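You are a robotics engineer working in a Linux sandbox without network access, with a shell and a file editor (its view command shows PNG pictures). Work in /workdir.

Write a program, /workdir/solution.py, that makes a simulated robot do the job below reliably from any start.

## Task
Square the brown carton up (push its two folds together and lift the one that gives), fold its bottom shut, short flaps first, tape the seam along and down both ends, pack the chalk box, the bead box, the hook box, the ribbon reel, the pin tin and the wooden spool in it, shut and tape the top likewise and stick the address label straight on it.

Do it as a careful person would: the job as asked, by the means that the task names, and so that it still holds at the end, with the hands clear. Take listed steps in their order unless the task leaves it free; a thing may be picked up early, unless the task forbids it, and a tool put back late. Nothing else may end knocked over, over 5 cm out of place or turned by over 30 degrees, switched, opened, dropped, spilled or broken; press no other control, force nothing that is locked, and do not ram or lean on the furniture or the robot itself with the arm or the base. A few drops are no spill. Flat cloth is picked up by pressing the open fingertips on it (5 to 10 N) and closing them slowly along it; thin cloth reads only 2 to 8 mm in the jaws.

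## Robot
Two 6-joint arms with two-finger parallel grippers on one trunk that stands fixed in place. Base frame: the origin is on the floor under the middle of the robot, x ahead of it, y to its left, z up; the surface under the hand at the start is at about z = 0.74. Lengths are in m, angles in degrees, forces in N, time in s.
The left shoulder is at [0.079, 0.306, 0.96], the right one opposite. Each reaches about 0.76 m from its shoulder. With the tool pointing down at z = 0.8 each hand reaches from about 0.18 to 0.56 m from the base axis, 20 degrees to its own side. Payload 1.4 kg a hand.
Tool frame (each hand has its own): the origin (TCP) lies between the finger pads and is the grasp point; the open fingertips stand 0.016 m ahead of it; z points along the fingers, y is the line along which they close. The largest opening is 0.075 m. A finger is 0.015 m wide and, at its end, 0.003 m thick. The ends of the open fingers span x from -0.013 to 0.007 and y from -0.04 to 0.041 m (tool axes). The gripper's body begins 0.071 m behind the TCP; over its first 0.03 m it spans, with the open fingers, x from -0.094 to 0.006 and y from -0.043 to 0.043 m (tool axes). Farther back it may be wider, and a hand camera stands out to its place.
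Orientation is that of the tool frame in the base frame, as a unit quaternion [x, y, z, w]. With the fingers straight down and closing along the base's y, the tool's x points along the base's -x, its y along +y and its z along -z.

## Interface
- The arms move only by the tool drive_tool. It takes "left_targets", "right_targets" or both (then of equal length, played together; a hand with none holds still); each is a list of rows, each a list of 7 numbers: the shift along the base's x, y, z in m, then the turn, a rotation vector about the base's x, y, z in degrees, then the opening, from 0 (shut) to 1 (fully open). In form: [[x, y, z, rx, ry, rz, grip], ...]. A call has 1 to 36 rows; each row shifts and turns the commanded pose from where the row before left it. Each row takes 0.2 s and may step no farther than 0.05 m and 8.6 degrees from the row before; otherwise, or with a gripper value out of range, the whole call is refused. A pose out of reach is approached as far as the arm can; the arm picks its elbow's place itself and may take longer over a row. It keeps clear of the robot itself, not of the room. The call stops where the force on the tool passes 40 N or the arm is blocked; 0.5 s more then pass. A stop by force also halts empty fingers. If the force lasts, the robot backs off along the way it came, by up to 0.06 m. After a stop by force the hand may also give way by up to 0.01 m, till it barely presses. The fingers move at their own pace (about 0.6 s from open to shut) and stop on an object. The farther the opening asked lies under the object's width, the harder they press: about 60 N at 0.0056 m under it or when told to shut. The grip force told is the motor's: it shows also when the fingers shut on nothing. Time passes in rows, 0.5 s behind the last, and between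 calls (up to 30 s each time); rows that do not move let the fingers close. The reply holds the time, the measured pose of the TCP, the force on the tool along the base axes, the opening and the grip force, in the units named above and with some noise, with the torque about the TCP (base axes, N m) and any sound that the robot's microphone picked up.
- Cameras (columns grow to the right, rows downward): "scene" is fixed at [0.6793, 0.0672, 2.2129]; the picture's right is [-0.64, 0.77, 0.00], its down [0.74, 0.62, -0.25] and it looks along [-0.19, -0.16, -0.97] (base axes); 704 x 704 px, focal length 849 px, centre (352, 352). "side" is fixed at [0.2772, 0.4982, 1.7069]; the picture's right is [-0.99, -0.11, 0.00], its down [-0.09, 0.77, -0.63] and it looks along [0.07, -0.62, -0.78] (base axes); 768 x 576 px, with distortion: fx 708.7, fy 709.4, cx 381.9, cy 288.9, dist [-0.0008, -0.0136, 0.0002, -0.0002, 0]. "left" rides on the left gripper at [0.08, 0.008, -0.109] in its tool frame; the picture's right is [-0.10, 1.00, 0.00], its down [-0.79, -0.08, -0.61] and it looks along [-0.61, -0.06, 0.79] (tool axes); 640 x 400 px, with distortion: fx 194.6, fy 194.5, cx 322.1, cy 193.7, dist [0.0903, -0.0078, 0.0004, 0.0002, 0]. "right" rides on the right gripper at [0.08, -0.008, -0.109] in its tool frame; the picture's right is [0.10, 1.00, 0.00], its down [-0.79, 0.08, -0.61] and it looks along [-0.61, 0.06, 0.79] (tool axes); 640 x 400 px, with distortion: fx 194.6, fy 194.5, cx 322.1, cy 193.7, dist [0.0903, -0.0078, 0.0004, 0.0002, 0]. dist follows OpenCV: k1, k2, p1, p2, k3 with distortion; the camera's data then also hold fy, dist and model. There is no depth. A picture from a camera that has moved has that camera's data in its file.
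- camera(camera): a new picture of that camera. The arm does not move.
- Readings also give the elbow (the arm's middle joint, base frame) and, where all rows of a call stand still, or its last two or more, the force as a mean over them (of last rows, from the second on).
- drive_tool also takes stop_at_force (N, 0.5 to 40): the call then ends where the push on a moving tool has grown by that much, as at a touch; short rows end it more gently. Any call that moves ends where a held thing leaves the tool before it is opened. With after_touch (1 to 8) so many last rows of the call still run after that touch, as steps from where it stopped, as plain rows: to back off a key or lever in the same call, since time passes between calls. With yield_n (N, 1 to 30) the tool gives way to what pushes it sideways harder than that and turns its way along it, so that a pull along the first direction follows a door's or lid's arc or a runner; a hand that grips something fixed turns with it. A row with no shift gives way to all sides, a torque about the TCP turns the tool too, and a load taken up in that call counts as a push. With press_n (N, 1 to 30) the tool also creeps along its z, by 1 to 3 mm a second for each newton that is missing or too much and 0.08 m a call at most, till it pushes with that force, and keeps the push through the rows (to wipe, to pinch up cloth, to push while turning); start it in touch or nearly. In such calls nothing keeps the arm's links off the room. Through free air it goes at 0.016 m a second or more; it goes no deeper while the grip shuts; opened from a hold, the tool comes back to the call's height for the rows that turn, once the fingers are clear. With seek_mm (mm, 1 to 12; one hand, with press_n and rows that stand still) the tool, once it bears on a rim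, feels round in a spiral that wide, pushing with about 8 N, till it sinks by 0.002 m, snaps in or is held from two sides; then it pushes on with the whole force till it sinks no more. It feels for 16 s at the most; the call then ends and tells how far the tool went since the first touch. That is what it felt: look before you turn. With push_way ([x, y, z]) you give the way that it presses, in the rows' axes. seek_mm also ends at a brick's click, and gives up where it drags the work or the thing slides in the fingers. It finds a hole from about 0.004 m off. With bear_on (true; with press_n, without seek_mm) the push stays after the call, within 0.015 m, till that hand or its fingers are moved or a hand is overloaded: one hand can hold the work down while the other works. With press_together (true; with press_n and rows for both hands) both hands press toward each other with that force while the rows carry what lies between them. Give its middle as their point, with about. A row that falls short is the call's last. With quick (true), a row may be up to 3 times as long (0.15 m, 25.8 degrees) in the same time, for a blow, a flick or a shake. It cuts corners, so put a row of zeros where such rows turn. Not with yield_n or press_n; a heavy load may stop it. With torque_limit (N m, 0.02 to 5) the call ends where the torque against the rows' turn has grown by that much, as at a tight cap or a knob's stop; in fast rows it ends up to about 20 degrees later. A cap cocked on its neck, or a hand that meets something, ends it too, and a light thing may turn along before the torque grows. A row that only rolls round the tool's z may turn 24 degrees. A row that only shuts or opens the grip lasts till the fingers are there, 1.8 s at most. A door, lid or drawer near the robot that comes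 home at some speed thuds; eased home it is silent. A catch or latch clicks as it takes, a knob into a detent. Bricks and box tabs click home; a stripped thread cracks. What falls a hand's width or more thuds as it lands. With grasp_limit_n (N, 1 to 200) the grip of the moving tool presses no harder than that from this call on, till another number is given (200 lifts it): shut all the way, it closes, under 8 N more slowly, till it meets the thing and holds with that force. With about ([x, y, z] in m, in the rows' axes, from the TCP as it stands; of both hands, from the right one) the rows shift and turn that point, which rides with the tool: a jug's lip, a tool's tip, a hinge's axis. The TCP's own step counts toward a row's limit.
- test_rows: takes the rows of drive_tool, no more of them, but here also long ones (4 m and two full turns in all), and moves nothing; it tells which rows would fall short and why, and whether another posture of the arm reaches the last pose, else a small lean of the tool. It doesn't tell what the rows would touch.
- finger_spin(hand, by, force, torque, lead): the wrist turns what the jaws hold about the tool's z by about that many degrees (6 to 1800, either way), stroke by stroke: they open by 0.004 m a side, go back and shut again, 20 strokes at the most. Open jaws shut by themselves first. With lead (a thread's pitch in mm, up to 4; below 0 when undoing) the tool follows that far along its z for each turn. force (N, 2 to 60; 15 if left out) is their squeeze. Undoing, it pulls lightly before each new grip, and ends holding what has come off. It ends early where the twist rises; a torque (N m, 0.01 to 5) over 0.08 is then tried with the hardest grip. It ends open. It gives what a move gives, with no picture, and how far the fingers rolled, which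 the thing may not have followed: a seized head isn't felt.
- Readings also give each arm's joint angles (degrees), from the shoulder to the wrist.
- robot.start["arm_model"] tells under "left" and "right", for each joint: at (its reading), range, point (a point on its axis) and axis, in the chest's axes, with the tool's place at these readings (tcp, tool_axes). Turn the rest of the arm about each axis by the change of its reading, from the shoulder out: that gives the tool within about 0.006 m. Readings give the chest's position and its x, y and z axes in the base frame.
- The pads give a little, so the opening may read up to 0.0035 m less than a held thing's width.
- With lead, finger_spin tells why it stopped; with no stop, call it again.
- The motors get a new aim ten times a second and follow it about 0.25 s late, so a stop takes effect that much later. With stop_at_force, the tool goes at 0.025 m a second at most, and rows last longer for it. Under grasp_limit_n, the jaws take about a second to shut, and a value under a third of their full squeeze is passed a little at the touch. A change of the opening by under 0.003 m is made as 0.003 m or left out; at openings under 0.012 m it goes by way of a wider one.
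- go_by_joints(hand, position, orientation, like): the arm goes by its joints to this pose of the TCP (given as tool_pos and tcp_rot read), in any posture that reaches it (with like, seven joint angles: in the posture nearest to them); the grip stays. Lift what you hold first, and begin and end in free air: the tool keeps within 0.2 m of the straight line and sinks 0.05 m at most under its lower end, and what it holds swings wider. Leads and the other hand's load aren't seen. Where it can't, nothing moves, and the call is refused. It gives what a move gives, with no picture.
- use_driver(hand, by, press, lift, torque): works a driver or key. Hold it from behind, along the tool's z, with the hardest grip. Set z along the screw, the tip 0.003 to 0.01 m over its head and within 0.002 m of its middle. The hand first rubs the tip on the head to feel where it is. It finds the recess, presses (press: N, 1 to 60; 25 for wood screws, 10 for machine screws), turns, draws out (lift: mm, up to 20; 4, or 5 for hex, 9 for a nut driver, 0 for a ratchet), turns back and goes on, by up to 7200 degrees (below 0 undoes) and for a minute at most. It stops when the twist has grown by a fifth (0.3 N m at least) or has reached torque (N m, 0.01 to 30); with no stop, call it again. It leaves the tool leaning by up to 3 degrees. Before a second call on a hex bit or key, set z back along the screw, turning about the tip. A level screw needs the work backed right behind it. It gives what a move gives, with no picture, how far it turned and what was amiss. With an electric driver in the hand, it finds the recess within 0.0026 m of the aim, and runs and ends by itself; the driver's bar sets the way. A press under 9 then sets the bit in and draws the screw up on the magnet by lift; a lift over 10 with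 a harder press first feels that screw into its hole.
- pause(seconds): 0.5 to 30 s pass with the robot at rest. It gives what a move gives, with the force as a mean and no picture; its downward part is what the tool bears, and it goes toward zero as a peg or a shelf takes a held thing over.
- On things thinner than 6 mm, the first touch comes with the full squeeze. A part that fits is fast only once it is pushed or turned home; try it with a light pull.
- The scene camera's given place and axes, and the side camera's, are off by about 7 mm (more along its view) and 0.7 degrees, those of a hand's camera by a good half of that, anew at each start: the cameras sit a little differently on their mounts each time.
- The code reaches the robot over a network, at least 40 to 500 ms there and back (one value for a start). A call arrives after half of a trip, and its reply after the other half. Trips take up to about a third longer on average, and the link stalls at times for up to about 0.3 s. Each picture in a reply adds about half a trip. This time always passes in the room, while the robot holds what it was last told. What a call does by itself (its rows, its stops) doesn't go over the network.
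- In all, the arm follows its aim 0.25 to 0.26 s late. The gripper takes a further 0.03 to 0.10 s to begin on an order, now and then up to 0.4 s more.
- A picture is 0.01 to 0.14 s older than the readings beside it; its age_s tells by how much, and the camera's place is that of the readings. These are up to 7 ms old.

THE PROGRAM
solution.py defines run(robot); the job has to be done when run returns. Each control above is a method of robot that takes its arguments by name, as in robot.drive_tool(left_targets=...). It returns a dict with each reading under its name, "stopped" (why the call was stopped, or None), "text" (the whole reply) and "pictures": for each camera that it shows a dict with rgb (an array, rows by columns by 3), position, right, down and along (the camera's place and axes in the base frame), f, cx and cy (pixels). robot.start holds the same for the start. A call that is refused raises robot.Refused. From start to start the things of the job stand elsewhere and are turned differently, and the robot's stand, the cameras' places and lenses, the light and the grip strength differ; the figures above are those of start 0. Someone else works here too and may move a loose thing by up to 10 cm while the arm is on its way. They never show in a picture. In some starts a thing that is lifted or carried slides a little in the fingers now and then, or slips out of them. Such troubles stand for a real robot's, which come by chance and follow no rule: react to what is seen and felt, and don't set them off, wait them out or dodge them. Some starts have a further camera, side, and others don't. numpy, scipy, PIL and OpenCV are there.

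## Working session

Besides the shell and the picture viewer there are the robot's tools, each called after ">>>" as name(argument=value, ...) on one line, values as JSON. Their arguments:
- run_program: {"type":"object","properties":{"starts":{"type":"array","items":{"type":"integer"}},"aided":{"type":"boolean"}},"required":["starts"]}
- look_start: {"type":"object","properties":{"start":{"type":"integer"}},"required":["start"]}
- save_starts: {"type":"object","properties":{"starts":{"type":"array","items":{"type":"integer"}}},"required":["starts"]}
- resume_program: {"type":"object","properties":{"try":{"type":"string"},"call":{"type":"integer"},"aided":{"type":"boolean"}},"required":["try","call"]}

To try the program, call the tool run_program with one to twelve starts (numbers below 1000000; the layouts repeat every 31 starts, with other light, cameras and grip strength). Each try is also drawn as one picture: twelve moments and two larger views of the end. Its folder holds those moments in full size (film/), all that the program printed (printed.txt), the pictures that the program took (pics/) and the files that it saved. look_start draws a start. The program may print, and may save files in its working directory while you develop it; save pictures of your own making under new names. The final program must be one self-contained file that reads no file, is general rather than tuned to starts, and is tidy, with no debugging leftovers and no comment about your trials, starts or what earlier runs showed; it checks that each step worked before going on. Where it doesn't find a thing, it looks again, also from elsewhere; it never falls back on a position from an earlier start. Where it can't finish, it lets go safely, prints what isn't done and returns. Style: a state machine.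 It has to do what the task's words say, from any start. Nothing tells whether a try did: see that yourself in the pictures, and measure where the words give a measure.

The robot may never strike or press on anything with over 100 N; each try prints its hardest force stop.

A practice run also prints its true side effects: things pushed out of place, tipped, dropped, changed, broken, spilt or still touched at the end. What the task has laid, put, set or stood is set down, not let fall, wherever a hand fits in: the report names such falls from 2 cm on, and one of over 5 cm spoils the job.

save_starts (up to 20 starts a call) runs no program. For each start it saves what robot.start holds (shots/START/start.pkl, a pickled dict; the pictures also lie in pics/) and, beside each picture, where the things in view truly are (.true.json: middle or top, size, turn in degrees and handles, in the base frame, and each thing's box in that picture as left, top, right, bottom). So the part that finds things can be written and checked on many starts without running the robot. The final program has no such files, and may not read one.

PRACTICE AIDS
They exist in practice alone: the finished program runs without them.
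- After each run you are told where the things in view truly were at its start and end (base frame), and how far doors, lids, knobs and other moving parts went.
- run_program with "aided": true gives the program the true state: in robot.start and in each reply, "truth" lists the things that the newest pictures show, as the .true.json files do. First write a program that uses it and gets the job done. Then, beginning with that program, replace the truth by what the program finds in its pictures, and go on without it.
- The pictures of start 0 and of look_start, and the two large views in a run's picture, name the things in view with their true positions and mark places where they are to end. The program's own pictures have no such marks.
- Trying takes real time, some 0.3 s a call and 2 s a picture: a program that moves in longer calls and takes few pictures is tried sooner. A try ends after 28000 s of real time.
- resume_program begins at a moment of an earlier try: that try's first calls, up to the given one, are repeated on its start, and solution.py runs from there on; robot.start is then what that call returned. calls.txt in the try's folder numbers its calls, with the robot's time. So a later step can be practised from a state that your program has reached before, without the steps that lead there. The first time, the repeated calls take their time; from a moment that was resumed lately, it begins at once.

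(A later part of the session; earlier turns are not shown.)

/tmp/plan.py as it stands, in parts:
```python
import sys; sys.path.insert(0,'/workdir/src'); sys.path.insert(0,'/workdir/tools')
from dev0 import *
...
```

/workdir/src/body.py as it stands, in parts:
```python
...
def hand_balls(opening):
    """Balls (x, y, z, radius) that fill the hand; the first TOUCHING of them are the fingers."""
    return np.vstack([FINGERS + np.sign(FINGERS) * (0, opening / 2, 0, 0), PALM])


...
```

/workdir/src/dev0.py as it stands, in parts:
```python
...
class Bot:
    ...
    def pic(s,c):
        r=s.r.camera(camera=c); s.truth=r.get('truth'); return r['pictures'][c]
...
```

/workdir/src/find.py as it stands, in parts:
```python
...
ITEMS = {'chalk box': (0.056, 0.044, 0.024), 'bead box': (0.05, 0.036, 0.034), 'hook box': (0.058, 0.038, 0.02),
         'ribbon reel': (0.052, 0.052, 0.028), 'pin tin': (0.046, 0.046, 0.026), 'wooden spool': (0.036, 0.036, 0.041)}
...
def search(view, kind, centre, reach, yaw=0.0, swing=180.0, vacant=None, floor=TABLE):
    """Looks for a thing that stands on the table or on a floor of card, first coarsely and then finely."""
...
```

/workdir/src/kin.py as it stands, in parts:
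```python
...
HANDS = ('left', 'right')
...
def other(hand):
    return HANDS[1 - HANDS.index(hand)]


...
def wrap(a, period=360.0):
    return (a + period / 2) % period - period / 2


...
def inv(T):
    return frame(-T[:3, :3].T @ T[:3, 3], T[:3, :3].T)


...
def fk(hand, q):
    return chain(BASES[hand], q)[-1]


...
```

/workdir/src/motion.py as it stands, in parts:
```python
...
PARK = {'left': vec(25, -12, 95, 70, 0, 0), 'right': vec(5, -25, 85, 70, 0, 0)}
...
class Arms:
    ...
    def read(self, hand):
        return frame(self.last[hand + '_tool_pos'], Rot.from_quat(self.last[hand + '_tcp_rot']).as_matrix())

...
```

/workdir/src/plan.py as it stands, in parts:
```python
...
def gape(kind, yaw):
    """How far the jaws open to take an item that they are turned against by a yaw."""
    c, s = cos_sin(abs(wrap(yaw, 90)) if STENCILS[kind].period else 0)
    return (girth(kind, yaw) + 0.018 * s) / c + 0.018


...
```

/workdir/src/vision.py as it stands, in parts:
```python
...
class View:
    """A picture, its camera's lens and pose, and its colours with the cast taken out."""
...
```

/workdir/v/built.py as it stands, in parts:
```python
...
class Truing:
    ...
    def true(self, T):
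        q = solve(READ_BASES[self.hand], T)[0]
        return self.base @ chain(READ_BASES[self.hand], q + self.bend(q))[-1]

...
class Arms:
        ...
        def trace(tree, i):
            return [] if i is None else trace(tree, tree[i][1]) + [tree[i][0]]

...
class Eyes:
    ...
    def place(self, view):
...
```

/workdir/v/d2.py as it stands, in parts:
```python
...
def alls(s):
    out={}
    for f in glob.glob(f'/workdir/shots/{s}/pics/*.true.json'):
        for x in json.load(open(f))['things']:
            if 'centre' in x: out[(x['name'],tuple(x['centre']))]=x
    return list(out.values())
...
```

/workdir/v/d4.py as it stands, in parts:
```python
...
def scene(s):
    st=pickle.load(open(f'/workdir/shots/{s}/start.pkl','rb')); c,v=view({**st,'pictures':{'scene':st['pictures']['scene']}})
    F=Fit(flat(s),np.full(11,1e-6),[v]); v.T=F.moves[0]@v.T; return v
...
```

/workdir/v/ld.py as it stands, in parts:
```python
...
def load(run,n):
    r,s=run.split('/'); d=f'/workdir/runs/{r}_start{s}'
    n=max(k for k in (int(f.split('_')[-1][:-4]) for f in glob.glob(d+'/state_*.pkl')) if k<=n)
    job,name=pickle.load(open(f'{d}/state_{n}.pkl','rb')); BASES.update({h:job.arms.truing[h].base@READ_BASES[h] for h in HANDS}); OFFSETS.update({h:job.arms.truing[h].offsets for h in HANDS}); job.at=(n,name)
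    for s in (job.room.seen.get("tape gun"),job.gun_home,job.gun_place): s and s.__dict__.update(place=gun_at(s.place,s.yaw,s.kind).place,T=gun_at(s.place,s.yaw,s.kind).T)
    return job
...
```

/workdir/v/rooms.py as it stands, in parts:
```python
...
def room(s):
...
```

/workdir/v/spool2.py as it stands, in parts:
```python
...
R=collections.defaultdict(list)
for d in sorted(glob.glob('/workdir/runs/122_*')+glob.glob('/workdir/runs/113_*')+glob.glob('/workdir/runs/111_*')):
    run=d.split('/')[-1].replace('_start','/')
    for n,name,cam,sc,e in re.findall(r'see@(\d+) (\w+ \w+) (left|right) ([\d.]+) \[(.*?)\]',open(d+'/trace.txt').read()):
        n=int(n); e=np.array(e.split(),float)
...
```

```bash
cd /workdir; cat src/job4.py; grep -n "\.kind\|Sighting(" src/plan.py src/job.py src/job2.py src/job3.py src/job5.py src/harness.py tools/*.py | cut -c1-220
```

```text
from job3 import *


# ---------------------------------------------------------------- handling the items

ITEM_FORCE, OVER_RIM = 15, 0.2


class Packer(Taper):
    """The moves that take an item, put it elsewhere on the table or set it into the carton."""

    def lift_item(self, name, take):
        arms, kind, (hand, yaw, _) = self.arms, self.room.seen[name].kind, take
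        opening = min(OPEN, gape(kind, yaw))
        TRACE('lift', kind, take)
        T = taking(self.approach(hand, name, lambda seen: over_item(taking(seen, take)), opening), take)
        arms.line(hand, blend(over_item(T), T, 0.45), step=0.012)
        arms.settle(hand, arms.cmd[hand])
        arms.shift(hand, 0.55 * (T - over_item(T))[:3, 3], step=0.008)
        if gap(arms.pose(hand), T)[0] < 0.011:
            arms.settle(hand, T, 0.0025)
        arms.grip(hand, 0, grasp_limit_n=ITEM_FORCE)
        TRACE('width', arms.width(hand), (arms.pose(hand) - T)[:3, 3])
        if not girth(kind, yaw) - 0.006 < arms.width(hand) < opening - 0.004:
            arms.grip(hand, opening)
            arms.line(hand, over_item(T), step=0.012)
            raise Trouble('the fingers missed the ' + name)
        del self.room.seen[name]
        self.held, arms.load[hand] = (name, kind, take), np.array([[0, 0, 0.004, STENCILS[name].radius]])
        arms.line(hand, shifted(T, 0.015 * UP), over_item(T), step=0.012)

    def still_held(self):
        _, kind, (hand, yaw, _) = self.held
        return self.arms.width(hand) > girth(kind, yaw) - 0.009

    def release(self, hand, by):
        if not self.still_held():
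            raise Trouble('the %s has left the fingers' % self.held[0])
        self.held, self.arms.load[hand] = None, NO_LOAD
        self.arms.play({hand: [self.arms.cmd[hand]]}, {hand: min(OPEN, self.arms.width(hand) + by)})

    def put_item(self, spot, T):
        (name, _, (hand, *_)), arms = self.held, self.arms
        self.go(hand, shifted(T, 0.05 * UP), step=0.028)
        arms.line(hand, shifted(T, 0.015 * UP), step=0.012)
        arms.play({hand: between(arms.cmd[hand], T, 0.004)}, stop_at_force=8)
        self.release(hand, 0.018)
        self.room.seen[name] = Sighting(spot.kind, vec(*spot.place[:2], TABLE + SIZES[spot.kind][2]), spot.yaw)
        arms.line(hand, over_item(T), step=0.015)

    def put_back(self):
        """Puts a held item on any free spot."""
        self.put_item(*self.required(plan_put(*self.held[1:], None, self.room, self.around()), 'put an item down'))

    def lower(self, hand, T, height):
        """Lowers a hand from a height over T till it is there or catches on something. Returns by how much it misses T."""
        arms, over = self.arms, shifted(T, height * UP)
        arms.line(hand, over, step=0.01)
        if gap(arms.pose(hand), over)[0] < 0.018:
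            arms.settle(hand, over)
        start = arms.cmd[hand]
        for drop in np.linspace(0.35, 1, 4) * (height + 0.001):
            arms.play({hand: between(arms.cmd[hand], shifted(start, -drop * UP), 0.005)}, stop_at_force=8)
            if gap(arms.pose(hand), shifted(over, -drop * UP))[0] > 0.009:
                break
        TRACE('inside', drop, (arms.pose(hand) - T)[:3, 3] @ self.carton.T[:3, :3], arms.force(hand))
        return (arms.pose(hand) - T)[:3, 3]

    def set_inside(self, way_in):
        (name, _, (hand, *_)), arms, (slot, flip, lean, offset, tilt) = self.held, self.arms, way_in
        above = shifted(in_slot(self.carton, name, *way_in), (OVER_RIM - slot[2]) * UP)
        self.go(hand, above, step=0.028, via=shifted(arms.cmd[hand], (above - arms.cmd[hand])[2, 3] * UP))
        C = self.unmoved(loose(0.005, 2))
        T = in_slot(C, name, *way_in)
        entry = [shifted(T, past_flaps(C, T, arms.shape(hand)) + (up - slot[2]) * UP) for up in (OVER_RIM, 0.095)]
        arms.line(hand, *entry, step=0.01)
        TRACE('way in', name, vec(*slot), flip, lean, offset, tilt)
        for more in (2.5, -5, 0):
            miss = self.lower(hand, in_slot(C, name, slot, flip, lean, offset, tilt), max(0.06 - slot[2], 0.025))
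            PEEK(self, hand)
            short = miss[2]
            if short + 0.0003 * abs(tilt) < 0.0178 or not self.still_held():
                break
            # A wrist that catches on the far flap swings the fingers toward it.
            lean, tilt = (lean - 1, tilt + 3) if miss @ C.f > 0.006 else (lean + more, tilt)
        else:
            fits = short + slot[2] + ITEMS[name][2] < headroom(abs(slot[0]) + STENCILS[name].radius)
            if short > (0.04 if fits and len(self.bumps) > 1 else 0.019):
                if short < 0.06:
                    self.bumps.append(standing(slot, 0, (0.02, 0.02, short + slot[2])))
                arms.line(hand, *entry[::-1], step=0.012)
                raise Trouble('the hand does not get into the carton')
        self.release(hand, 0.012)
        self.packed[name] = slot_blocks(name, slot + max(short - 0.005, 0) * UP)
        arms.line(hand, shifted(arms.cmd[hand], (0.06 - slot[2]) * UP), *entry[::-1], step=0.012)

    def seek(self, name):
        """Looks for an item that has left the fingers: on the table and, if it left them near it, in the carton."""
        C, place, sightings = self.carton, self.room.seen[name].place, []
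        away = distances(vec(*place[:2], C.middle[2])[None], [C.solid()])[0] if C.sealed and C.w[2] > 0.5 else 1.0
        taken = [Block(shifted(b.T, 0.05 * b.T[:3, 2]), b.half + (0.1, 0.1, 0.055)) for b in C.blocks()[1::3]]
        taken += [standing(C.middle + rz(C.yaw) @ blocks[0].T[:3, 3], 0, (0.03, 0.03, 0.1)) for blocks in self.packed.values()]
        self.park()
        for view in itertools.chain(self.views_into_carton() if away < 0.07 else (), self.views_of(place, 0.3)):
            seen = self.sight(view, name, *self.region(name))
            sightings.append((seen.score, False, seen))
            if away < 0.07:
                seen = self.sight(view, name, C.middle, 0.12, 0, 180, vacancy(taken, C.blocks()), floor=FLOOR)
                sightings.append((seen.score + 0.1 * (away < -0.02), True, seen))
            score, inside, seen = max(sightings, key=lambda s: s[0])
            TRACE('seek', away, [(round(s[0], 2), s[2].kind[len(name):]) for s in sightings[-2:]])
            if score > 0.75:
                break
        if score < 0.53:
            raise Trouble('the %s was not found' % name)
        self.room.seen[name] = seen
        if inside:
            self.packed[name] = item_blocks(seen.kind, (seen.place - C.middle) @ C.T[:3, :3], seen.yaw - C.yaw)
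            del self.room.seen[name]

    def views_into_carton(self):
        C = self.carton
        yield self.eyes.look('scene')
        for along in (0.03, -0.03):
            poses = [looking(vec(*C.middle[:2], FLOOR) + along * C.e, C.yaw + az, 85, 0.36, roll) for az, roll in variants((90, 60, 120), (0, 45, -45, 90, -90))]
            margin, T = best(poses, lambda T: [comfort({'right': T}, OPEN, self.around())])
            if margin > 2:
                self.go('right', T, OPEN)
                yield self.eyes.look('right')
        self.park()
src/plan.py:340:    return best(plain_holds(lies[-1].kind), lambda hold: (margin for seen in lies for margin in gun_margins(seen, hold, blocks)), 8)
src/plan.py:398:    kind, edge, shorts = (side, 0, [0]) if side == goal.kind else RIGHTING[side]
src/plan.py:412:        yield max(plan_plain_hold([spot] + [goal] * (kind == goal.kind), blocks)[0], 2)
src/plan.py:430:    if margin > 0.5 or side == goal.kind:
src/plan.py:450:        drawn, sideways = gun_at(seen.place + way, seen.yaw, seen.kind), way @ lying_gun(seen)[:3, 2]
src/plan.py:621:    if STENCILS[seen.kind].period:
src/plan.py:625:    return best([(hand, yaw, slant) for yaw in yaws], lambda take: grip_margins(hand, taking(seen, take), gape(seen.kind, quarter), blocks))
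src/plan.py:629:    return on_item(seen.kind, seen.place, seen.yaw + take[1], *take[2])
src/plan.py:636:        opening = gape(seen.kind, yaw)
src/plan.py:637:        cost = 0.15 * abs(slant[2]) + 300 * (opening - gape(seen.kind, 0))
src/plan.py:642:    most = min(28, 600 * SIZES[seen.kind][2])
src/plan.py:653:    quarter, slants = 90 * seen.kind.endswith('side'), [(lean, 0, 0, SIZES[seen.kind][2] / 2) for lean in (36, -42, 30)]
src/plan.py:674:    margin, spot = best((Sighting(kind, vec(*p, TABLE + 0.01), turned) for p, turned in spots), margins, 12)
src/job.py:47:                further, put = plan_put(seen.kind, take, plan_packing(C, name, {}, blocks)[1], self.room, blocks)
src/job.py:201:            flat = alike(seen.kind, name)
src/job.py:214:                further, put = plan_put(seen.kind, take, wanted, self.room, blocks)
src/job.py:273:        self.room.seen[name] = Sighting(name, vec(*self.arms.tip(hand)[:2], TABLE + STENCILS[name].height), self.gun_home.yaw, 0.0)
src/job3.py:42:        elif spot.kind == 'tape gun':
src/job3.py:43:            self.fallen.discard(spot.kind)
src/job3.py:51:            TRACE('move gun', seen.kind, seen.place, seen.yaw, step[1].kind, step[1].place, step[1].yaw, step[2:])
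src/job3.py:60:            TRACE('drag', seen.kind, seen.place, seen.yaw)
src/harness.py:51:    for s in (job.room.seen.get('tape gun'),job.gun_home,job.gun_place): s and s.__dict__.update(place=gun_at(s.place,s.yaw,s.kind).place,T=gun_at(s.place,s.yaw,s.kind).T)
tools/draw.py:9:    for p,fr in zip(o.uv,o.kind): cv2.circle(im,tuple(np.rint(((p+0.5)*k-0.5)*4).astype(int).tolist()),4,col if fr==0 or col[2] else [0,(255,255,0),(0,255,255),(255,80,0)][fr],-1,cv2.LINE_AA,2)
```

```bash
cd /workdir; cat src/job.py
```

```text
from job5 import *


# ---------------------------------------------------------------- the state machine

PATIENCE = 26


class Job(Labeller):
    """Each state does one step, checks it and returns the next state. After trouble it is entered anew."""

    def __init__(self, robot):
        super().__init__(robot)
        self.troubles = (Trouble, robot.Refused)
        self.gun_home = self.way_in = None
        self.guesses, self.seams, self.slips = [], 0, 0
        self.pushes = itertools.cycle((0.01, 0.013, 0.016))
        self.labelled = False

    def survey(self):
        self.carton, self.room = None, Room()
        self.park()
        scene = self.eyes.look('scene')
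        flat = self.find('flat carton', [scene])
        scene.spread = vec(0, 0, 0.015, 0, 0, 0) + 1e-6
        fit = Fit(lying_flat(flat.place, flat.yaw), loose(0.012, 3), [scene])
        self.carton, self.eyes.scene_move = fit.shape, fit.moves[0] @ self.eyes.scene_move
        self.eyes.place(scene)
        for name in ('rod block', 'sheet'):
            self.note(name, [scene])
            self.room.anchor()
        views = self.true_up(scene)
        for name in ('rod block', 'tape gun', 'sheet', 'label', *ITEMS):
            self.note(name, views[:1])
            self.room.anchor()
        self.gun_home = self.room.seen['tape gun']
        return self.clear_bench

    def clear_bench(self):
        """Puts aside the items that lie where the carton will be worked on, or behind that place."""
        C = upright(*PACKING_SPOTS[0], True)
        for name in ITEMS:
            seen, blocks = self.room.seen[name], self.around(name)
            if distances(seen.place[None], [WORK_ZONE])[0] < 0:
                margin, take = plan_take(seen, blocks)
                blocks += C.blocks() + [WORK_ZONE]
                further, put = plan_put(seen.kind, take, plan_packing(C, name, {}, blocks)[1], self.room, blocks)
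                if min(margin, further) > 0:
                    self.lift_item(name, take)
                    self.put_item(*put)
        return self.make_room

    def make_room(self):
        self.park()
        self.review()
        C, blocks = self.locate(loose(0.01, 3, 3), ()), self.room.blocks()
        margin = min(squaring_margins(C, self.room, blocks))
        if margin < 6:
            better, goal = squaring_place(C, self.room, blocks)
            TRACE('slide', margin, better, goal.middle - C.middle, goal.yaw - C.yaw)
            gun = self.room.seen['tape gun']
            if min(better, plan_slide(C, goal, blocks)[0]) < 6 and gun_gap(gun, C.blocks()) < 50:
                further, aside = gun_aside(gun, C, self.room, self.around('tape gun'))
                if further > 8:
                    self.move_gun(aside)
                    return self.make_room
            if better > margin + 3:
                self.slide_flat(goal)
                self.locate(loose(0.01, 4))
        return self.square

    def square(self):
        self.guesses = [self.carton.but(skew=a) for a in (2, 25, 50, 78)]
        self.open_up(next(self.pushes))
        if self.locate(loose(0.006, 2, 8, 3, 3)).skew < 55:
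            raise Trouble('the carton has folded up again')
        return self.stand

    def spot(self, spots, margins, what, sealed=False):
        goal = self.required(best_place(spots, sealed or self.carton.sealed, margins, self.room, self.room.blocks()), what)
        TRACE('goal', goal.middle, goal.yaw)
        return goal

    def placed(self, spots, margins, what, *without):
        """Whether the carton stands well for some work. If not, it is shifted."""
        if min(margins(self.carton, self.room.blocks(*without))) > self.least:
            return True
        self.shift_carton(self.spot(spots, margins, what))

    def stand(self):
        """Brings the carton, open end up and squared, to a place where it can be worked on."""
        C = self.carton
        self.review()
        spots, margins = (PACKING_SPOTS, packing_margins) if C.sealed else (FOLDING_SPOTS, short_flap_margins)
        lying, askew = C.w[2] < 0.5, not C.sealed and abs(C.skew - 90) > 5.5 and min(C.flaps[k] for k in 'LR') < 14
        if not (lying or askew or min(margins(C, self.room.blocks())) < self.least + 0.5):
            return self.fetch if C.sealed else self.fold_short

        def all_margins(goal, blocks):
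            yield plan_raising(C, before_shearing(goal), blocks)[0] + 5
            yield from margins(goal, blocks)

        if self.packed:
            self.shift_carton(self.spot(spots, margins, 'work'))
        elif (plan := best_place(spots, C.sealed, all_margins, self.room, self.room.blocks()))[0] < 0.5 and lying:
            self.carry(self.required(lying_place(C, self.spot(spots, margins, 'work'), self.room, self.room.blocks()), 'shift the carton'))
        else:
            self.guesses = [C, self.required(plan, 'stand the carton up')]
            self.raise_up(self.guesses[1])
        self.locate(loose(0.008, 3, 4, 3, 4))
        return self.stand

    def fold_short(self):
        for k in 'NF':
            if self.carton.flaps[k] > 3.5 and min(self.carton.flaps[s] for s in 'LR') < 12:
                self.bend(k, -10)
                self.locate(loose(0.008, 3, 3, 2, 5))
        for k in 'RL':
            if self.carton.flaps[k] < 14:
                self.bend(k, BEND[k])
                if self.locate(loose(0.008, 3, 3, 8, 2)).flaps[k] < 14:
                    raise Trouble('a short flap has not bent')
        if min(self.carton.flaps[k] for k in 'LR') < 58:
            self.press_short_flaps()
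            self.locate(loose(0.008, 3, 3, 8, 2))
        return self.crease_short

    def crease_short(self):
        for k in 'RLRLRL':
            if self.carton.flaps[k] < 86:
                self.squeeze(k)
                if min(self.carton.flaps[s] for s in 'LR') >= 86:
                    self.locate(loose(0.008, 3, 2, 6, 2))
        if min(self.carton.flaps[k] for k in 'LR') < 85:
            raise Trouble('the short flaps do not stay down')
        return self.fold_long

    def fold_long(self):
        self.review()
        goal = self.spot(SEALING_SPOTS, sealing_margins, 'tape the seam')
        for k in 'NF':
            if self.carton.flaps[k] < 28:
                if plan_bend(self.carton, k, BEND[k], self.room.blocks(), goal)[0] < self.least:
                    self.shift_carton(goal)
                self.bend(k, BEND[k], goal)
                if self.locate(loose(0.01, 4, 1.5, 3, 8)).flaps[k] < 28:
                    raise Trouble('a long flap has not bent')
        return self.take_gun

    def take_gun(self):
        """Takes the gun for work, after placing the carton and the gun for that if need be."""
        in_the_way = 'tape gun' in self.fallen and min(taping_margins(self.carton, self.room.blocks('tape gun'))) < self.least
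        if in_the_way or min(gun_margins(self.room.seen['tape gun'], WORK_HOLD, self.around('tape gun'))) < LEAST_MARGIN:
            self.move_gun(self.required(gun_rest(self.gun_home, self.room, self.around('tape gun')), 'turn the tape gun round'))
        elif self.placed(SEALING_SPOTS, taping_margins, 'tape the seam', 'tape gun'):
            self.lift_gun(WORK_HOLD)
            return self.tape
        return self.take_gun

    def tape(self):
        self.guesses = [self.carton, self.carton.but(**SHUT)]
        self.tape_seam()
        return self.check_tape

    def check_tape(self):
        self.guesses = [self.carton.but(**SHUT), self.carton.but(N=43, F=43)]
        self.rest_gun()
        if min(self.locate(loose(0.008, 3, 1, 0, 6), HANDS, (), self.guesses).flaps.values()) < 66:
            return self.take_gun
        self.seams += 1
        near_home = gap(self.room.seen['tape gun'].T, self.gun_home.T)[0] < 0.2
        return self.turn_round if near_home and self.seams < 2 else self.return_gun

    def rest_gun(self):
        if self.hold is not None:
            margin, rest = gun_rest(self.gun_home, self.room, self.around())
            self.lay_gun(rest if min(margin, *gun_margins(rest, self.hold, self.around())) > 1 else self.gun_place)

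    def turn_round(self):
        self.review()
        end = self.spot(PACKING_SPOTS, packing_margins, 'pack the carton', True)
        margins = functools.partial(swinging_margins, start=self.carton, end=end)
        return self.lay_on_side if self.placed(SWINGING_SPOTS, margins, 'turn the carton over') else self.turn_round

    def lay_on_side(self):
        self.guesses = [self.carton, turned_over(self.carton)]
        self.swing_over()
        if not self.locate(loose(0.015, 4, 1.5, 1, 2), HANDS, (), self.guesses).sealed:
            raise Trouble('the carton has not swung over')
        return self.stand

    def fetch(self):
        """Takes the next item as it has to go into the carton, or first puts it where it can be taken so."""
        waiting = [name for name in ITEMS if name not in self.packed]
        if not waiting:
            self.locate(loose(0.008, 3, 1, 2, 2))
            return self.fold_short
        relays = []
        for name in waiting:
            seen, blocks = self.room.seen[name], self.around(name)
            flat = alike(seen.kind, name)
            if flat:
                self.way_in, wanted = plan_packing(self.carton, name, self.packed | {'bumps': self.bumps}, blocks)
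            else:
                wanted = functools.partial(plan_tipping, blocks=blocks)
            margin, take = wanted(seen)
            if margin > 4:
                if flat:
                    self.lift_item(name, take)
                    return self.stow
                further, put = plan_put(name, tipped_flat(name, take), None, self.room, blocks)
            else:
                margin, take = plan_take(seen, blocks)
                further, put = plan_put(seen.kind, take, wanted, self.room, blocks)
            relays.append((min(margin + 3, further), (name, take, put)))
            if relays[-1][0] > 2.5:
                break
        name, take, put = self.required(max(relays, key=lambda r: r[0]), 'take an item')
        self.lift_item(name, take)
        self.put_item(*put)
        return self.fetch

    def stow(self):
        if self.held:
            self.set_inside(self.way_in)
        return self.fetch

    def return_gun(self):
        self.park()
        self.note('tape gun')
        d, a = gap(*[lying_gun(seen) @ frame(GUN_MIDDLE) for seen in (self.room.seen['tape gun'], self.gun_home)])
        if d < 0.02 and a < 12:
            return self.turn_round if self.seams < 2 else self.stick_label
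        self.move_gun(self.gun_home)
        return self.return_gun

    def stick_label(self):
        if not self.labelled:
            if self.label is None:
                self.peel()
            self.lay_label()
        return self.smooth_label

    def smooth_label(self):
        self.locate(loose(0.006, 2))
        askew = self.dab_label()
        self.park()
        print('Done.' if abs(askew) < 5 else 'Not done: the label is %.0f degrees askew.' % abs(askew))

    def free_hands(self):
        """Lets go of the carton, notes what has left the fingers, takes both hands into the open and empties them."""
        arms = self.arms
        if self.labelled:
            self.label, arms.load['left'], arms.opening['left'] = None, NO_LOAD, max(arms.opening['left'], 0.012)
        for hand in HANDS:
            pinching = not len(arms.load[hand]) and arms.width(hand) > arms.opening[hand] + 0.0008
            arms.play({hand: [arms.pose(hand)] * 4}, {hand: min(OPEN, arms.width(hand) + 0.025)} if pinching else None)
        if self.hold is not None and arms.width('right') < 0.012:
            self.lose('tape gun', 'right')
        if self.held and not self.still_held():
            self.lose(self.held[0], self.held[2][0])
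        for hand in HANDS:
            arms.withdraw(hand, self.around())
        if self.held:
            self.put_back()
        self.rest_gun()
        self.park([h for h in HANDS if not len(arms.load[h])])

    def lose(self, name, hand):
        """Notes that a thing has left a hand. Till it is seen again, it is taken to lie under it."""
        self.hold = self.held = None
        self.arms.weight[hand], self.arms.load[hand] = (0.0, TIP), NO_LOAD
        self.room.seen[name] = Sighting(name, vec(*self.arms.tip(hand)[:2], TABLE + STENCILS[name].height), self.gun_home.yaw, 0.0)
        self.fallen.add(name)
        self.slips += 1

    def regroup(self, state):
        """Finds out how things stand after trouble, and returns the state to go on with."""
        self.free_hands()
        if state == self.survey:
            return state
        guesses = [C for C in dict.fromkeys((self.carton, *self.guesses)) if max(abs(C.w[2]), abs(C.f[2])) > 0.9999]
        C = self.locate(loose(0.012, 4, 1.5 if self.seams else 8, 8, 8), [h for h in HANDS if not len(self.arms.load[h])], (), guesses)
        for name in [name for name, seen in self.room.seen.items() if not seen.score]:
            (self.seek if name in ITEMS else self.note)(name)
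        self.review()
        if C.w[2] < 0.5 and state != self.clear_bench:
            return self.stand if C.skew > 55 else self.make_room
        if state in (self.fold_short, self.crease_short, self.fetch) and max(C.flaps[k] for k in 'NF') < 10:
            return self.stand
        return self.take_gun if state == self.tape else state

    def give_up(self):
        for step in (self.free_hands, self.park):
            try:
                step()
            except self.troubles as trouble:
                print('While letting go:', trouble)
        steps = [('shutting and taping the bottom', self.seams > 0), *[('packing the ' + name, name in self.packed) for name in ITEMS],
                 ('shutting and taping the top', self.seams > 1), ('sticking the label on', self.labelled), ('tidying up', False)]
        print('Not done:', ', '.join(step for step, done in steps if not done) + '.')

    def run(self, state):
        """Goes from state to state. Gives up where one is entered too often, without the job getting on or a thing slipping."""
        efforts, upset, progress = collections.Counter(), False, None
        while state:
            if progress != (progress := (self.seams, len(self.packed), min(self.slips, 20))):
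                efforts, self.least = collections.Counter(), LEAST_MARGIN
            efforts[state.__name__] += 3 if upset else 1
            if efforts[state.__name__] > PATIENCE:
                return self.give_up()
            try:
                if upset:
                    state, upset = self.regroup(state), False
                CHECKPOINT(self, state)
                self.guesses = [self.carton]
                state = state()
            except self.troubles as trouble:
                print('Trouble in %s: %s' % (state.__name__, trouble))
                BLAME()
                upset = True


def run(robot):
    job = Job(robot)
    job.run(job.survey)
```

```bash
cd /workdir; sed -n 555,680p src/plan.py; cat v/ld.py; grep -n "see@" -B6 -A6 src/harness.py | cut -c1-260; ls shots | head -50 | tr '\n' ' '
```

```text
        yield 0.9 * least.min() + 0.1 * np.minimum(least, 8).mean()
        for up in (0, 0.19):
            yield comfort({'right': shifted(T, up * UP)}) + 4

    flips = [180 * (column(slot) > 0)] if column(slot) else [0, 180]
    leans, tilts = round(420 * abs(slot[0])) + np.arange(-4, 13, 2), round(390 * slot[1]) + np.arange(4, 16, 1.5)
    return best(variants([slot], flips, leans, (0, 0.005, 0.01) if boxy else [0], tilts), margins)


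def past_flaps(C, T, shape):
    """The shift with which a hand on its way down to T gets its load and its palm past the edges of the flaps."""
    balls = shape[shape[:, 2] > -0.1]
    P = (apply(T, balls[:, :3]) - C.middle) @ C.T[:3, :2]
    low, high = (P - balls[:, 3:]).min(axis=0), (P + balls[:, 3:]).max(axis=0)
    play = np.maximum(vec(LENGTH, WIDTH) - (high - low) - 0.05, 0) / 2
    return C.T[:3, :2] @ (np.clip((low + high) / 2, -play, play) - (low + high) / 2)


def slot_blocks(name, slot):
    return item_blocks(name, slot, 0, slot[2])


def headroom(along):
    """How high an item may reach there without keeping a short flap from being creased."""
    return float(np.clip(0.092 - math.sqrt(max(FLAP ** 2 - (LENGTH / 2 - abs(along)) ** 2, 0)), 0.029, 0.085))


def free_slots(name, contents):
    """The slots that an item can go into, the best first. The contents are blocks round the middle of the carton."""
    packed = [block for blocks in contents.values() for block in blocks]
    reserved = [slot_blocks(n, SLOTS[n]) for n in ITEMS if n not in (name, *contents)]

    def height(P, gap):
        return max([2 * b.half[2] for b in packed if distances(P, [b]).min() < gap], default=0.0)

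    def footprint(slot):
        return np.vstack([apply(b.T, SHELL[SHELL[:, 2] == 0] * b.half * share) * (1, 1, 0) + (TABLE + 0.01) * UP
                          for b in slot_blocks(name, slot) for share in (0, 0.5, 1)])

    def level(slot, gap):
        fingers = vec(*slot[:2], TABLE + 0.01) + np.outer((1, -1), (0, girth(name) / 2, 0))
        return max(height(footprint(slot), gap), height(fingers, gap + 0.007))

    if not level(SLOTS[name], -0.0045):
        return [SLOTS[name]]
    slots = []
    for x, y in itertools.product(np.arange(-5, 6) * 0.01, np.arange(-5, 6) * 0.007):
        P, middle, up = footprint((x, y, 0)), vec(x, y, TABLE + 0.01), level((x, y, 0), 0.002)
        if up + ITEMS[name][2] <= headroom(np.abs(P[:, 0]).max()):
            cost = math.dist((x, y), SLOTS[name][:2]) + 0.03 * sum(distances(P, blocks).min() < 0 for blocks in reserved)
            slots.append((cost + 6 * up + 0.3 * (height(middle[None], -0.009) < up), (x, y, up)))
    return [slot for _, slot in sorted(slots)[:15]]


def grip_margins(hand, T, opening, blocks):
    return (comfort({hand: pose}, width, blocks) for pose, width in ((T, opening), (over_item(T), opening), (T, opening - 0.022)))


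def over_item(T):
    return shifted(backed(T, 0.03), 0.05 * UP)


def plan_grip(hand, seen, quarter, slant, blocks):
    """The best take of an item with a given hand and slant; quarter is that of the jaws on a box.

    A take is the hand, its yaw against the item's and its slant."""
    if STENCILS[seen.kind].period:
        yaws = quarter + vec(0, 180)
    else:
        yaws = azimuth(seen.place - arm_base(hand)) - seen.yaw + vec(*sorted(range(-105, 106, 15), key=abs))
    return best([(hand, yaw, slant) for yaw in yaws], lambda take: grip_margins(hand, taking(seen, take), gape(seen.kind, quarter), blocks))


def taking(seen, take):
    return on_item(seen.kind, seen.place, seen.yaw + take[1], *take[2])


def plan_take(seen, blocks):
    """The plainest take of an item by either hand."""
    def margins(take):
        hand, yaw, slant = take
        opening = gape(seen.kind, yaw)
        cost = 0.15 * abs(slant[2]) + 300 * (opening - gape(seen.kind, 0))
        yield 3000 * (OPEN + 0.006 - opening)
        for margin in grip_margins(hand, taking(seen, take), opening, blocks):
            yield min(margin, 12 + 0.1 * margin - cost)

    most = min(28, 600 * SIZES[seen.kind][2])
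    options = variants(HANDS, (0, 180, 90, -90), (0, 15, -15, 28, -28, 45), (0, -15, 15, -30, 30, -42, -50), (0, 0.5, -0.5, 1, -1))
    options = [(hand, quarter + askew, (lean, 0, share * most, 0)) for hand, quarter, askew, lean, share in options]
    for step in (7, 5, 3, 2):
        hand, yaw, (lean, _, tilt, _) = best(options, margins, 12)[1]
        options = [(hand, yaw + a, (lean + b, 0, np.clip(tilt + c, -most, most), 0)) for a, b, c in variants(*[(0, step, -step)] * 3)]
    return best(options, margins, 12)


def plan_tipping(seen, blocks):
    """A take of an item on its side or end from which the hand can swing over to lay it flat."""
    quarter, slants = 90 * seen.kind.endswith('side'), [(lean, 0, 0, SIZES[seen.kind][2] / 2) for lean in (36, -42, 30)]
    return max((plan_grip(hand, seen, quarter, slant, blocks) for hand in HANDS for slant in slants), key=lambda plan: plan[0])


def tipped_flat(name, take):
    """What the take of a tipped item has become once it lies flat."""
    hand, yaw, (lean, *_) = take
    return hand, yaw, (lean - math.copysign(TIPPING, lean), 0, 0, ITEMS[name][2] / 2 + 0.006)


def plan_put(kind, take, wanted, room, blocks):
    """Where the hand that has taken an item puts it, if possible so that it lies as wanted, and the hand's pose there."""
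    hand, yaw, (lean, offset, tilt, middle) = take
    quarter, slant = yaw - wrap(yaw, 90), (lean, offset, tilt / 2, middle)

    def margins(spot):
        yield 1000 * (min(distances(spot.place[None], blocks)[0], room.inland(spot.place) - 0.01) - STENCILS[kind].radius - 0.002)
        yield max(wanted(spot)[0] - 4, 2) if wanted else 20
        yield plan_grip(hand, spot, quarter, slant, blocks)[0]

    spots = places(0.37, 0.04, range(0, 180, 20) if STENCILS[kind].period else [0])
    margin, spot = best((Sighting(kind, vec(*p, TABLE + 0.01), turned) for p, turned in spots), margins, 12)
    return margin, (spot, taking(spot, plan_grip(hand, spot, quarter, slant, blocks)[1]))


def plan_packing(C, name, contents, blocks):
    """How an item goes into the carton, and a function that plans the right hand's take of it where it is seen."""
    slot = best(free_slots(name, contents) or [SLOTS[name]], lambda slot: [plan_slot(C, name, slot)[0]], 2)[1]
import sys,pickle,glob,time; sys.path.insert(0,'/workdir/src'); sys.path.insert(0,'/workdir/v')
from job import *
np.set_printoptions(precision=3,suppress=True,linewidth=200)
def load(run,n):
    r,s=run.split('/'); d=f'/workdir/runs/{r}_start{s}'
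    n=max(k for k in (int(f.split('_')[-1][:-4]) for f in glob.glob(d+'/state_*.pkl')) if k<=n)
    job,name=pickle.load(open(f'{d}/state_{n}.pkl','rb')); BASES.update({h:job.arms.truing[h].base@READ_BASES[h] for h in HANDS}); OFFSETS.update({h:job.arms.truing[h].offsets for h in HANDS}); job.at=(n,name)
    for s in (job.room.seen.get("tape gun"),job.gun_home,job.gun_place): s and s.__dict__.update(place=gun_at(s.place,s.yaw,s.kind).place,T=gun_at(s.place,s.yaw,s.kind).T)
    return job
def stream(p):
    f=open(p,'rb')
    while True:
        try: yield pickle.load(f)
        except EOFError: return
77-    se=find.search
78-    def search2(view,name,*a,**k):
79-        S=se(view,name,*a,**k); base=next((n for n in ITEMS if name.startswith(n)),name); t=spy.truth.get({'label':'address label','stuck label':'address label','hanging label':'address label','tape gun':'red tape gun'}.get(name,base))
80-        e=t and np.round((S.place-(vec(*t['centre'])+(rz(t['yaw'])@vec(-.0937,-.0165,0) if name=='tape gun' else 0)))[:2]*1000).astype(int)
81-        pickle.dump((spy.n,name,a[:4],k,(view.id,view.T,view.hidden,view.spread,view.pivot),S,t),open('finds.pkl','ab'))
82-        if name!=base and S.score<0.55: pass
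83:        elif S.score<0.7 and name!='rod block' or view.camera!='scene' or (t and np.abs(e).max()>5 and name!='rod block'): print('  see@%d'%spy.n,name,view.camera,'%.2f'%S.score,e,t and STENCILS[name].period and round(wrap(S.yaw-t['yaw'],STENCILS[name].peri
84-        return S
85-    for m in list(sys.modules.values()):
86-        if getattr(m,'search',None) is se: m.search=search2
87-    try: job.run(getattr(job,state or name) if not callable(state) else type(job.run)(state,job))
88-    except Done: pass
89-    except Exception:
0 1 10 11 12 13 14 15 16 17 18 19 2 20 21 22 23 24 25 26 27 28 29 3 30 4 5 6 7 8 9 
```

```bash
cd /workdir; grep -n "def on_item" -A8 src/plan.py; grep -n "def girth" -A8 src/plan.py; grep -n "def gape" -A4 src/plan.py; grep -h "see@.*box" runs/122_start147/trace.txt | head -5
cat > v/spool3.py <<'E'
from ld import *
import json,re; from PIL import Image; sys.path.insert(0,'/workdir/tools'); from pic import pic
def view(j,p,cam,w):
    c=json.load(open(p.replace('.png','.json'))); c['rgb']=np.array(Image.open(p).convert('RGB')); c.setdefault('f',c.get('fx')); v=View(c)
    v.reads={h:j.arms.read(h) for h in HANDS}; v.camera=cam; v.shapes={h:hand_balls(w)[:-4] for h in HANDS}; v.given=v.T
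    if cam in HANDS: v.reads[cam]=v.T@inv(j.eyes.mount[cam]); v.reads[other(cam)]=fk(other(cam),PARK[other(cam)])
    return j.eyes.place(v)
R=collections.defaultdict(list)
for d in sorted(glob.glob('/workdir/runs/122_*')+glob.glob('/workdir/runs/113_*')+glob.glob('/workdir/runs/111_*')):
    run=d.split('/')[-1].replace('_start','/')
    for n,name,cam,sc,e,y in re.findall(r'see@(\d+) (\w+ box) (left|right) ([\d.]+) \[(.*?)\] (-?[\d.]+)',open(d+'/trace.txt').read()):
        n=int(n); e=np.array(e.split(),float)
        if name not in ITEMS or np.abs(e).max()>15 or n<35: continue
        j=load(run,n)
        if name not in j.room.seen or j.room.seen[name].kind!=name: continue
        was=j.room.seen[name]; v=view(j,pic(run,n),cam,gape(name,0))
        t0=time.process_time(); a=search(v,name,was.place,0.03); t1=time.process_time(); b=search(v,name+' upright',was.place,0.03); t2=time.process_time()
        if abs(a.score-float(sc))<0.08: R[name].append([a.score,b.score,float(y),float(y)+wrap(b.yaw-a.yaw,180),t1-t0,t2-t1])
for k,x in R.items(): x=np.array(x); print(k,len(x),'yaw top',np.percentile(abs(x[:,2]),[50,90,100]).round(1),'fig',np.percentile(abs(x[:,3]),[50,90,100]).round(1),x[:,4:].mean(0))
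R=collections.defaultdict(list)
for s in range(31):
    p=glob.glob(f'/workdir/shots/{s}/pics/*scene.png')[0]
    c=json.load(open(p.replace('.png','.json'))); c['rgb']=np.array(Image.open(p).convert('RGB')); c.setdefault('f',c.get('fx')); v=View(c)
    t=json.load(open(p.replace('.png','.true.json'))); t=t if isinstance(t,list) else t.get('things',t)
    if s==0: print(str(t)[:300])
    break
E
cd v; timeout 550 python3 spool3.py
```

```text
526:def on_item(kind, place, yaw, lean, offset=0.0, tilt=0.0, middle=0.0):
527-    """The hand on an item on the table. It leans away from its camera's side, and its grip is off the middle the same way.
528-
529-    It holds the item near its top, or at the height of its middle if that is given."""
530-    R, height = rz(yaw) @ rx(tilt) @ pointing(0, 90 + lean), SIZES[kind][2]
531-    if middle:
532-        return backed(frame(vec(*place[:2], TABLE + middle), R), 0.011)
533-    lowest = min((R @ (x, y, TIP[2]))[2] for x in (-0.008, 0.008) for y in (-0.032, 0.032))
534-    return frame(vec(*place[:2], TABLE + max(0.003 - lowest, min(height - 0.014, height / 2 + 0.007))) + offset * heading(yaw), R)
515:def girth(kind, yaw=0):
516-    """How wide an item is between jaws that are turned by a yaw from its own."""
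517-    return SIZES[kind][int(abs(wrap(yaw, 180)) < 45)]
518-
519-
520-def gape(kind, yaw):
521-    """How far the jaws open to take an item that they are turned against by a yaw."""
522-    c, s = cos_sin(abs(wrap(yaw, 90)) if STENCILS[kind].period else 0)
523-    return (girth(kind, yaw) + 0.018 * s) / c + 0.018
520:def gape(kind, yaw):
521-    """How far the jaws open to take an item that they are turned against by a yaw."""
522-    c, s = cos_sin(abs(wrap(yaw, 90)) if STENCILS[kind].period else 0)
523-    return (girth(kind, yaw) + 0.018 * s) / c + 0.018
524-
  see@337 chalk box right 0.87 [1 2] 0
  see@349 chalk box right 0.85 [2 1] 0
  see@368 bead box right 0.85 [3 2] 1
  see@380 bead box right 0.88 [0 1] 0
  see@402 hook box left 0.83 [1 0] -1
chalk box 65 yaw top [0. 1. 2.] fig [0.7 1.7 2.4] [0.185 0.188]
bead box 65 yaw top [1. 1. 2.] fig [1.  2.  2.7] [0.189 0.175]
hook box 66 yaw top [1. 1. 2.] fig [0.7 1.5 2.3] [0.185 0.184]
[{'name': 'brown carton', 'centre': [0.423, -0.264, 0.742], 'size': [0.22, 0.101, 0.004], 'yaw': -107.0, 'tilt': 0, 'foot_top_z': [0.74, 0.743], 'box': [260, 335, 354, 405]}, {'name': 'chalk box', 'centre': [0.294, -0.007, 0.752], 'size': [0.056, 0.044, 0.024], 'yaw': 137.0, 'tilt': 0, 'foot_top_z':
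```

```bash
cd /workdir; grep -n "STENCILS\|FALLEN" src/*.py v/dry*.py tools/*.py v/gdrop.py 2>/dev/null | cut -c1-200; cat tools/dr.sh
```

```text
src/find.py:132:FALLEN = {name + lie: Figure(360 * (name in BOXES or i > 1), (frame(R=R), LOOKS[name]))
src/find.py:134:FALLEN |= {kind: Figure(360, *[(lie @ T, solid) for T, solid in GUN_PARTS]) for kind, lie in GUN_LIES.items()}
src/find.py:135:SIZES = ITEMS | {kind: figure.size for kind, figure in FALLEN.items()}
src/find.py:136:STENCILS = {
src/find.py:137:    **FALLEN, **{name: LOOKS[name].top for name in ITEMS},
src/find.py:171:    stencil = STENCILS[kind]
src/find.py:182:    edges = kind in FALLEN and grain(seen, cell) * cv2.erode(shown, None, iterations=2)[..., None]
src/find.py:191:        if kind in FALLEN:
src/find.py:214:    stencil, ground = STENCILS[kind], GREY if floor == TABLE else BROWN
src/find.py:216:    cell = float(np.clip(stencil.radius / 16, 0.003 if kind in FALLEN else 0.002, 0.005))
src/find.py:228:            yield match(view, kind, vec(*seen.place[:2], TABLE + FALLEN[kind].height), 0.05, seen.yaw + np.arange(-15, 16, 3), 0.004, GREY)
src/find.py:235:    rough = [match(view, kind, vec(*centre[:2], TABLE + FALLEN[kind].height), reach, range(0, 360, 10), 0.008, GREY,
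src/harness.py:83:        elif S.score<0.7 and name!='rod block' or view.camera!='scene' or (t and np.abs(e).max()>5 and name!='rod block'): print('  see@%d'%spy.n,name,view.camera,'%.2f'%S.score,e,t 
src/job.py:273:        self.room.seen[name] = Sighting(name, vec(*self.arms.tip(hand)[:2], TABLE + STENCILS[name].height), self.gun_home.yaw, 0.0)
src/job1.py:101:        kinds = [kind for kind in FALLEN if kind.startswith(name) and name in self.fallen] or [name]
src/job1.py:104:        yaw, period = self.room.seen.get(name, seen).yaw, min(STENCILS[seen.kind].period, 180 if name in ITEMS else 360)
src/job4.py:29:        self.held, arms.load[hand] = (name, kind, take), np.array([[0, 0, 0.004, STENCILS[name].radius]])
src/job4.py:87:            fits = short + slot[2] + ITEMS[name][2] < headroom(abs(slot[0]) + STENCILS[name].radius)
src/plan.py:522:    c, s = cos_sin(abs(wrap(yaw, 90)) if STENCILS[kind].period else 0)
src/plan.py:621:    if STENCILS[seen.kind].period:
src/plan.py:669:        yield 1000 * (min(distances(spot.place[None], blocks)[0], room.inland(spot.place) - 0.01) - STENCILS[kind].radius - 0.002)
src/plan.py:673:    spots = places(0.37, 0.04, range(0, 180, 20) if STENCILS[kind].period else [0])
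src/room.py:8:    if STENCILS[kind].period:
src/room.py:14:    return Sighting(kind, vec(*place[:2], TABLE + STENCILS[kind].height), yaw)
v/dry.py:88:            if distances(q[None],s.around(n)+[s.carton.solid()])[0]>STENCILS[kind].radius and s.room.inland(q)>.03: return Sighting(kind,vec(*q[:2],TABLE+STENCILS[kind].height),s.rng.unifo
v/dry.py:101:            kinds=[k for k in FALLEN if k.startswith(n)]
#!/bin/bash
# dr.sh seed layouts... : dry runs, prints only those with remarks
export OMP_NUM_THREADS=1 OPENBLAS_NUM_THREADS=1; s=$1; shift; L=(${@:-$(seq 0 30)}); A=(); B=()
for i in ${!L[@]}; do if ((i%2)); then A+=(${L[i]}); else B+=(${L[i]}); fi; done
python3 /workdir/v/dry.py $s ${A[@]} > /tmp/d0.txt 2>&1 & python3 /workdir/v/dry.py $s ${B[@]} > /tmp/d1.txt 2>&1; wait
cat /tmp/d0.txt /tmp/d1.txt | grep -v "lifts[0-9]*  | Done" | sed 's/there is no room to/NR/g; s/required:[0-9]*<req:[0-9]*<//g; s/Trouble in //g' | cut -c1-330
```

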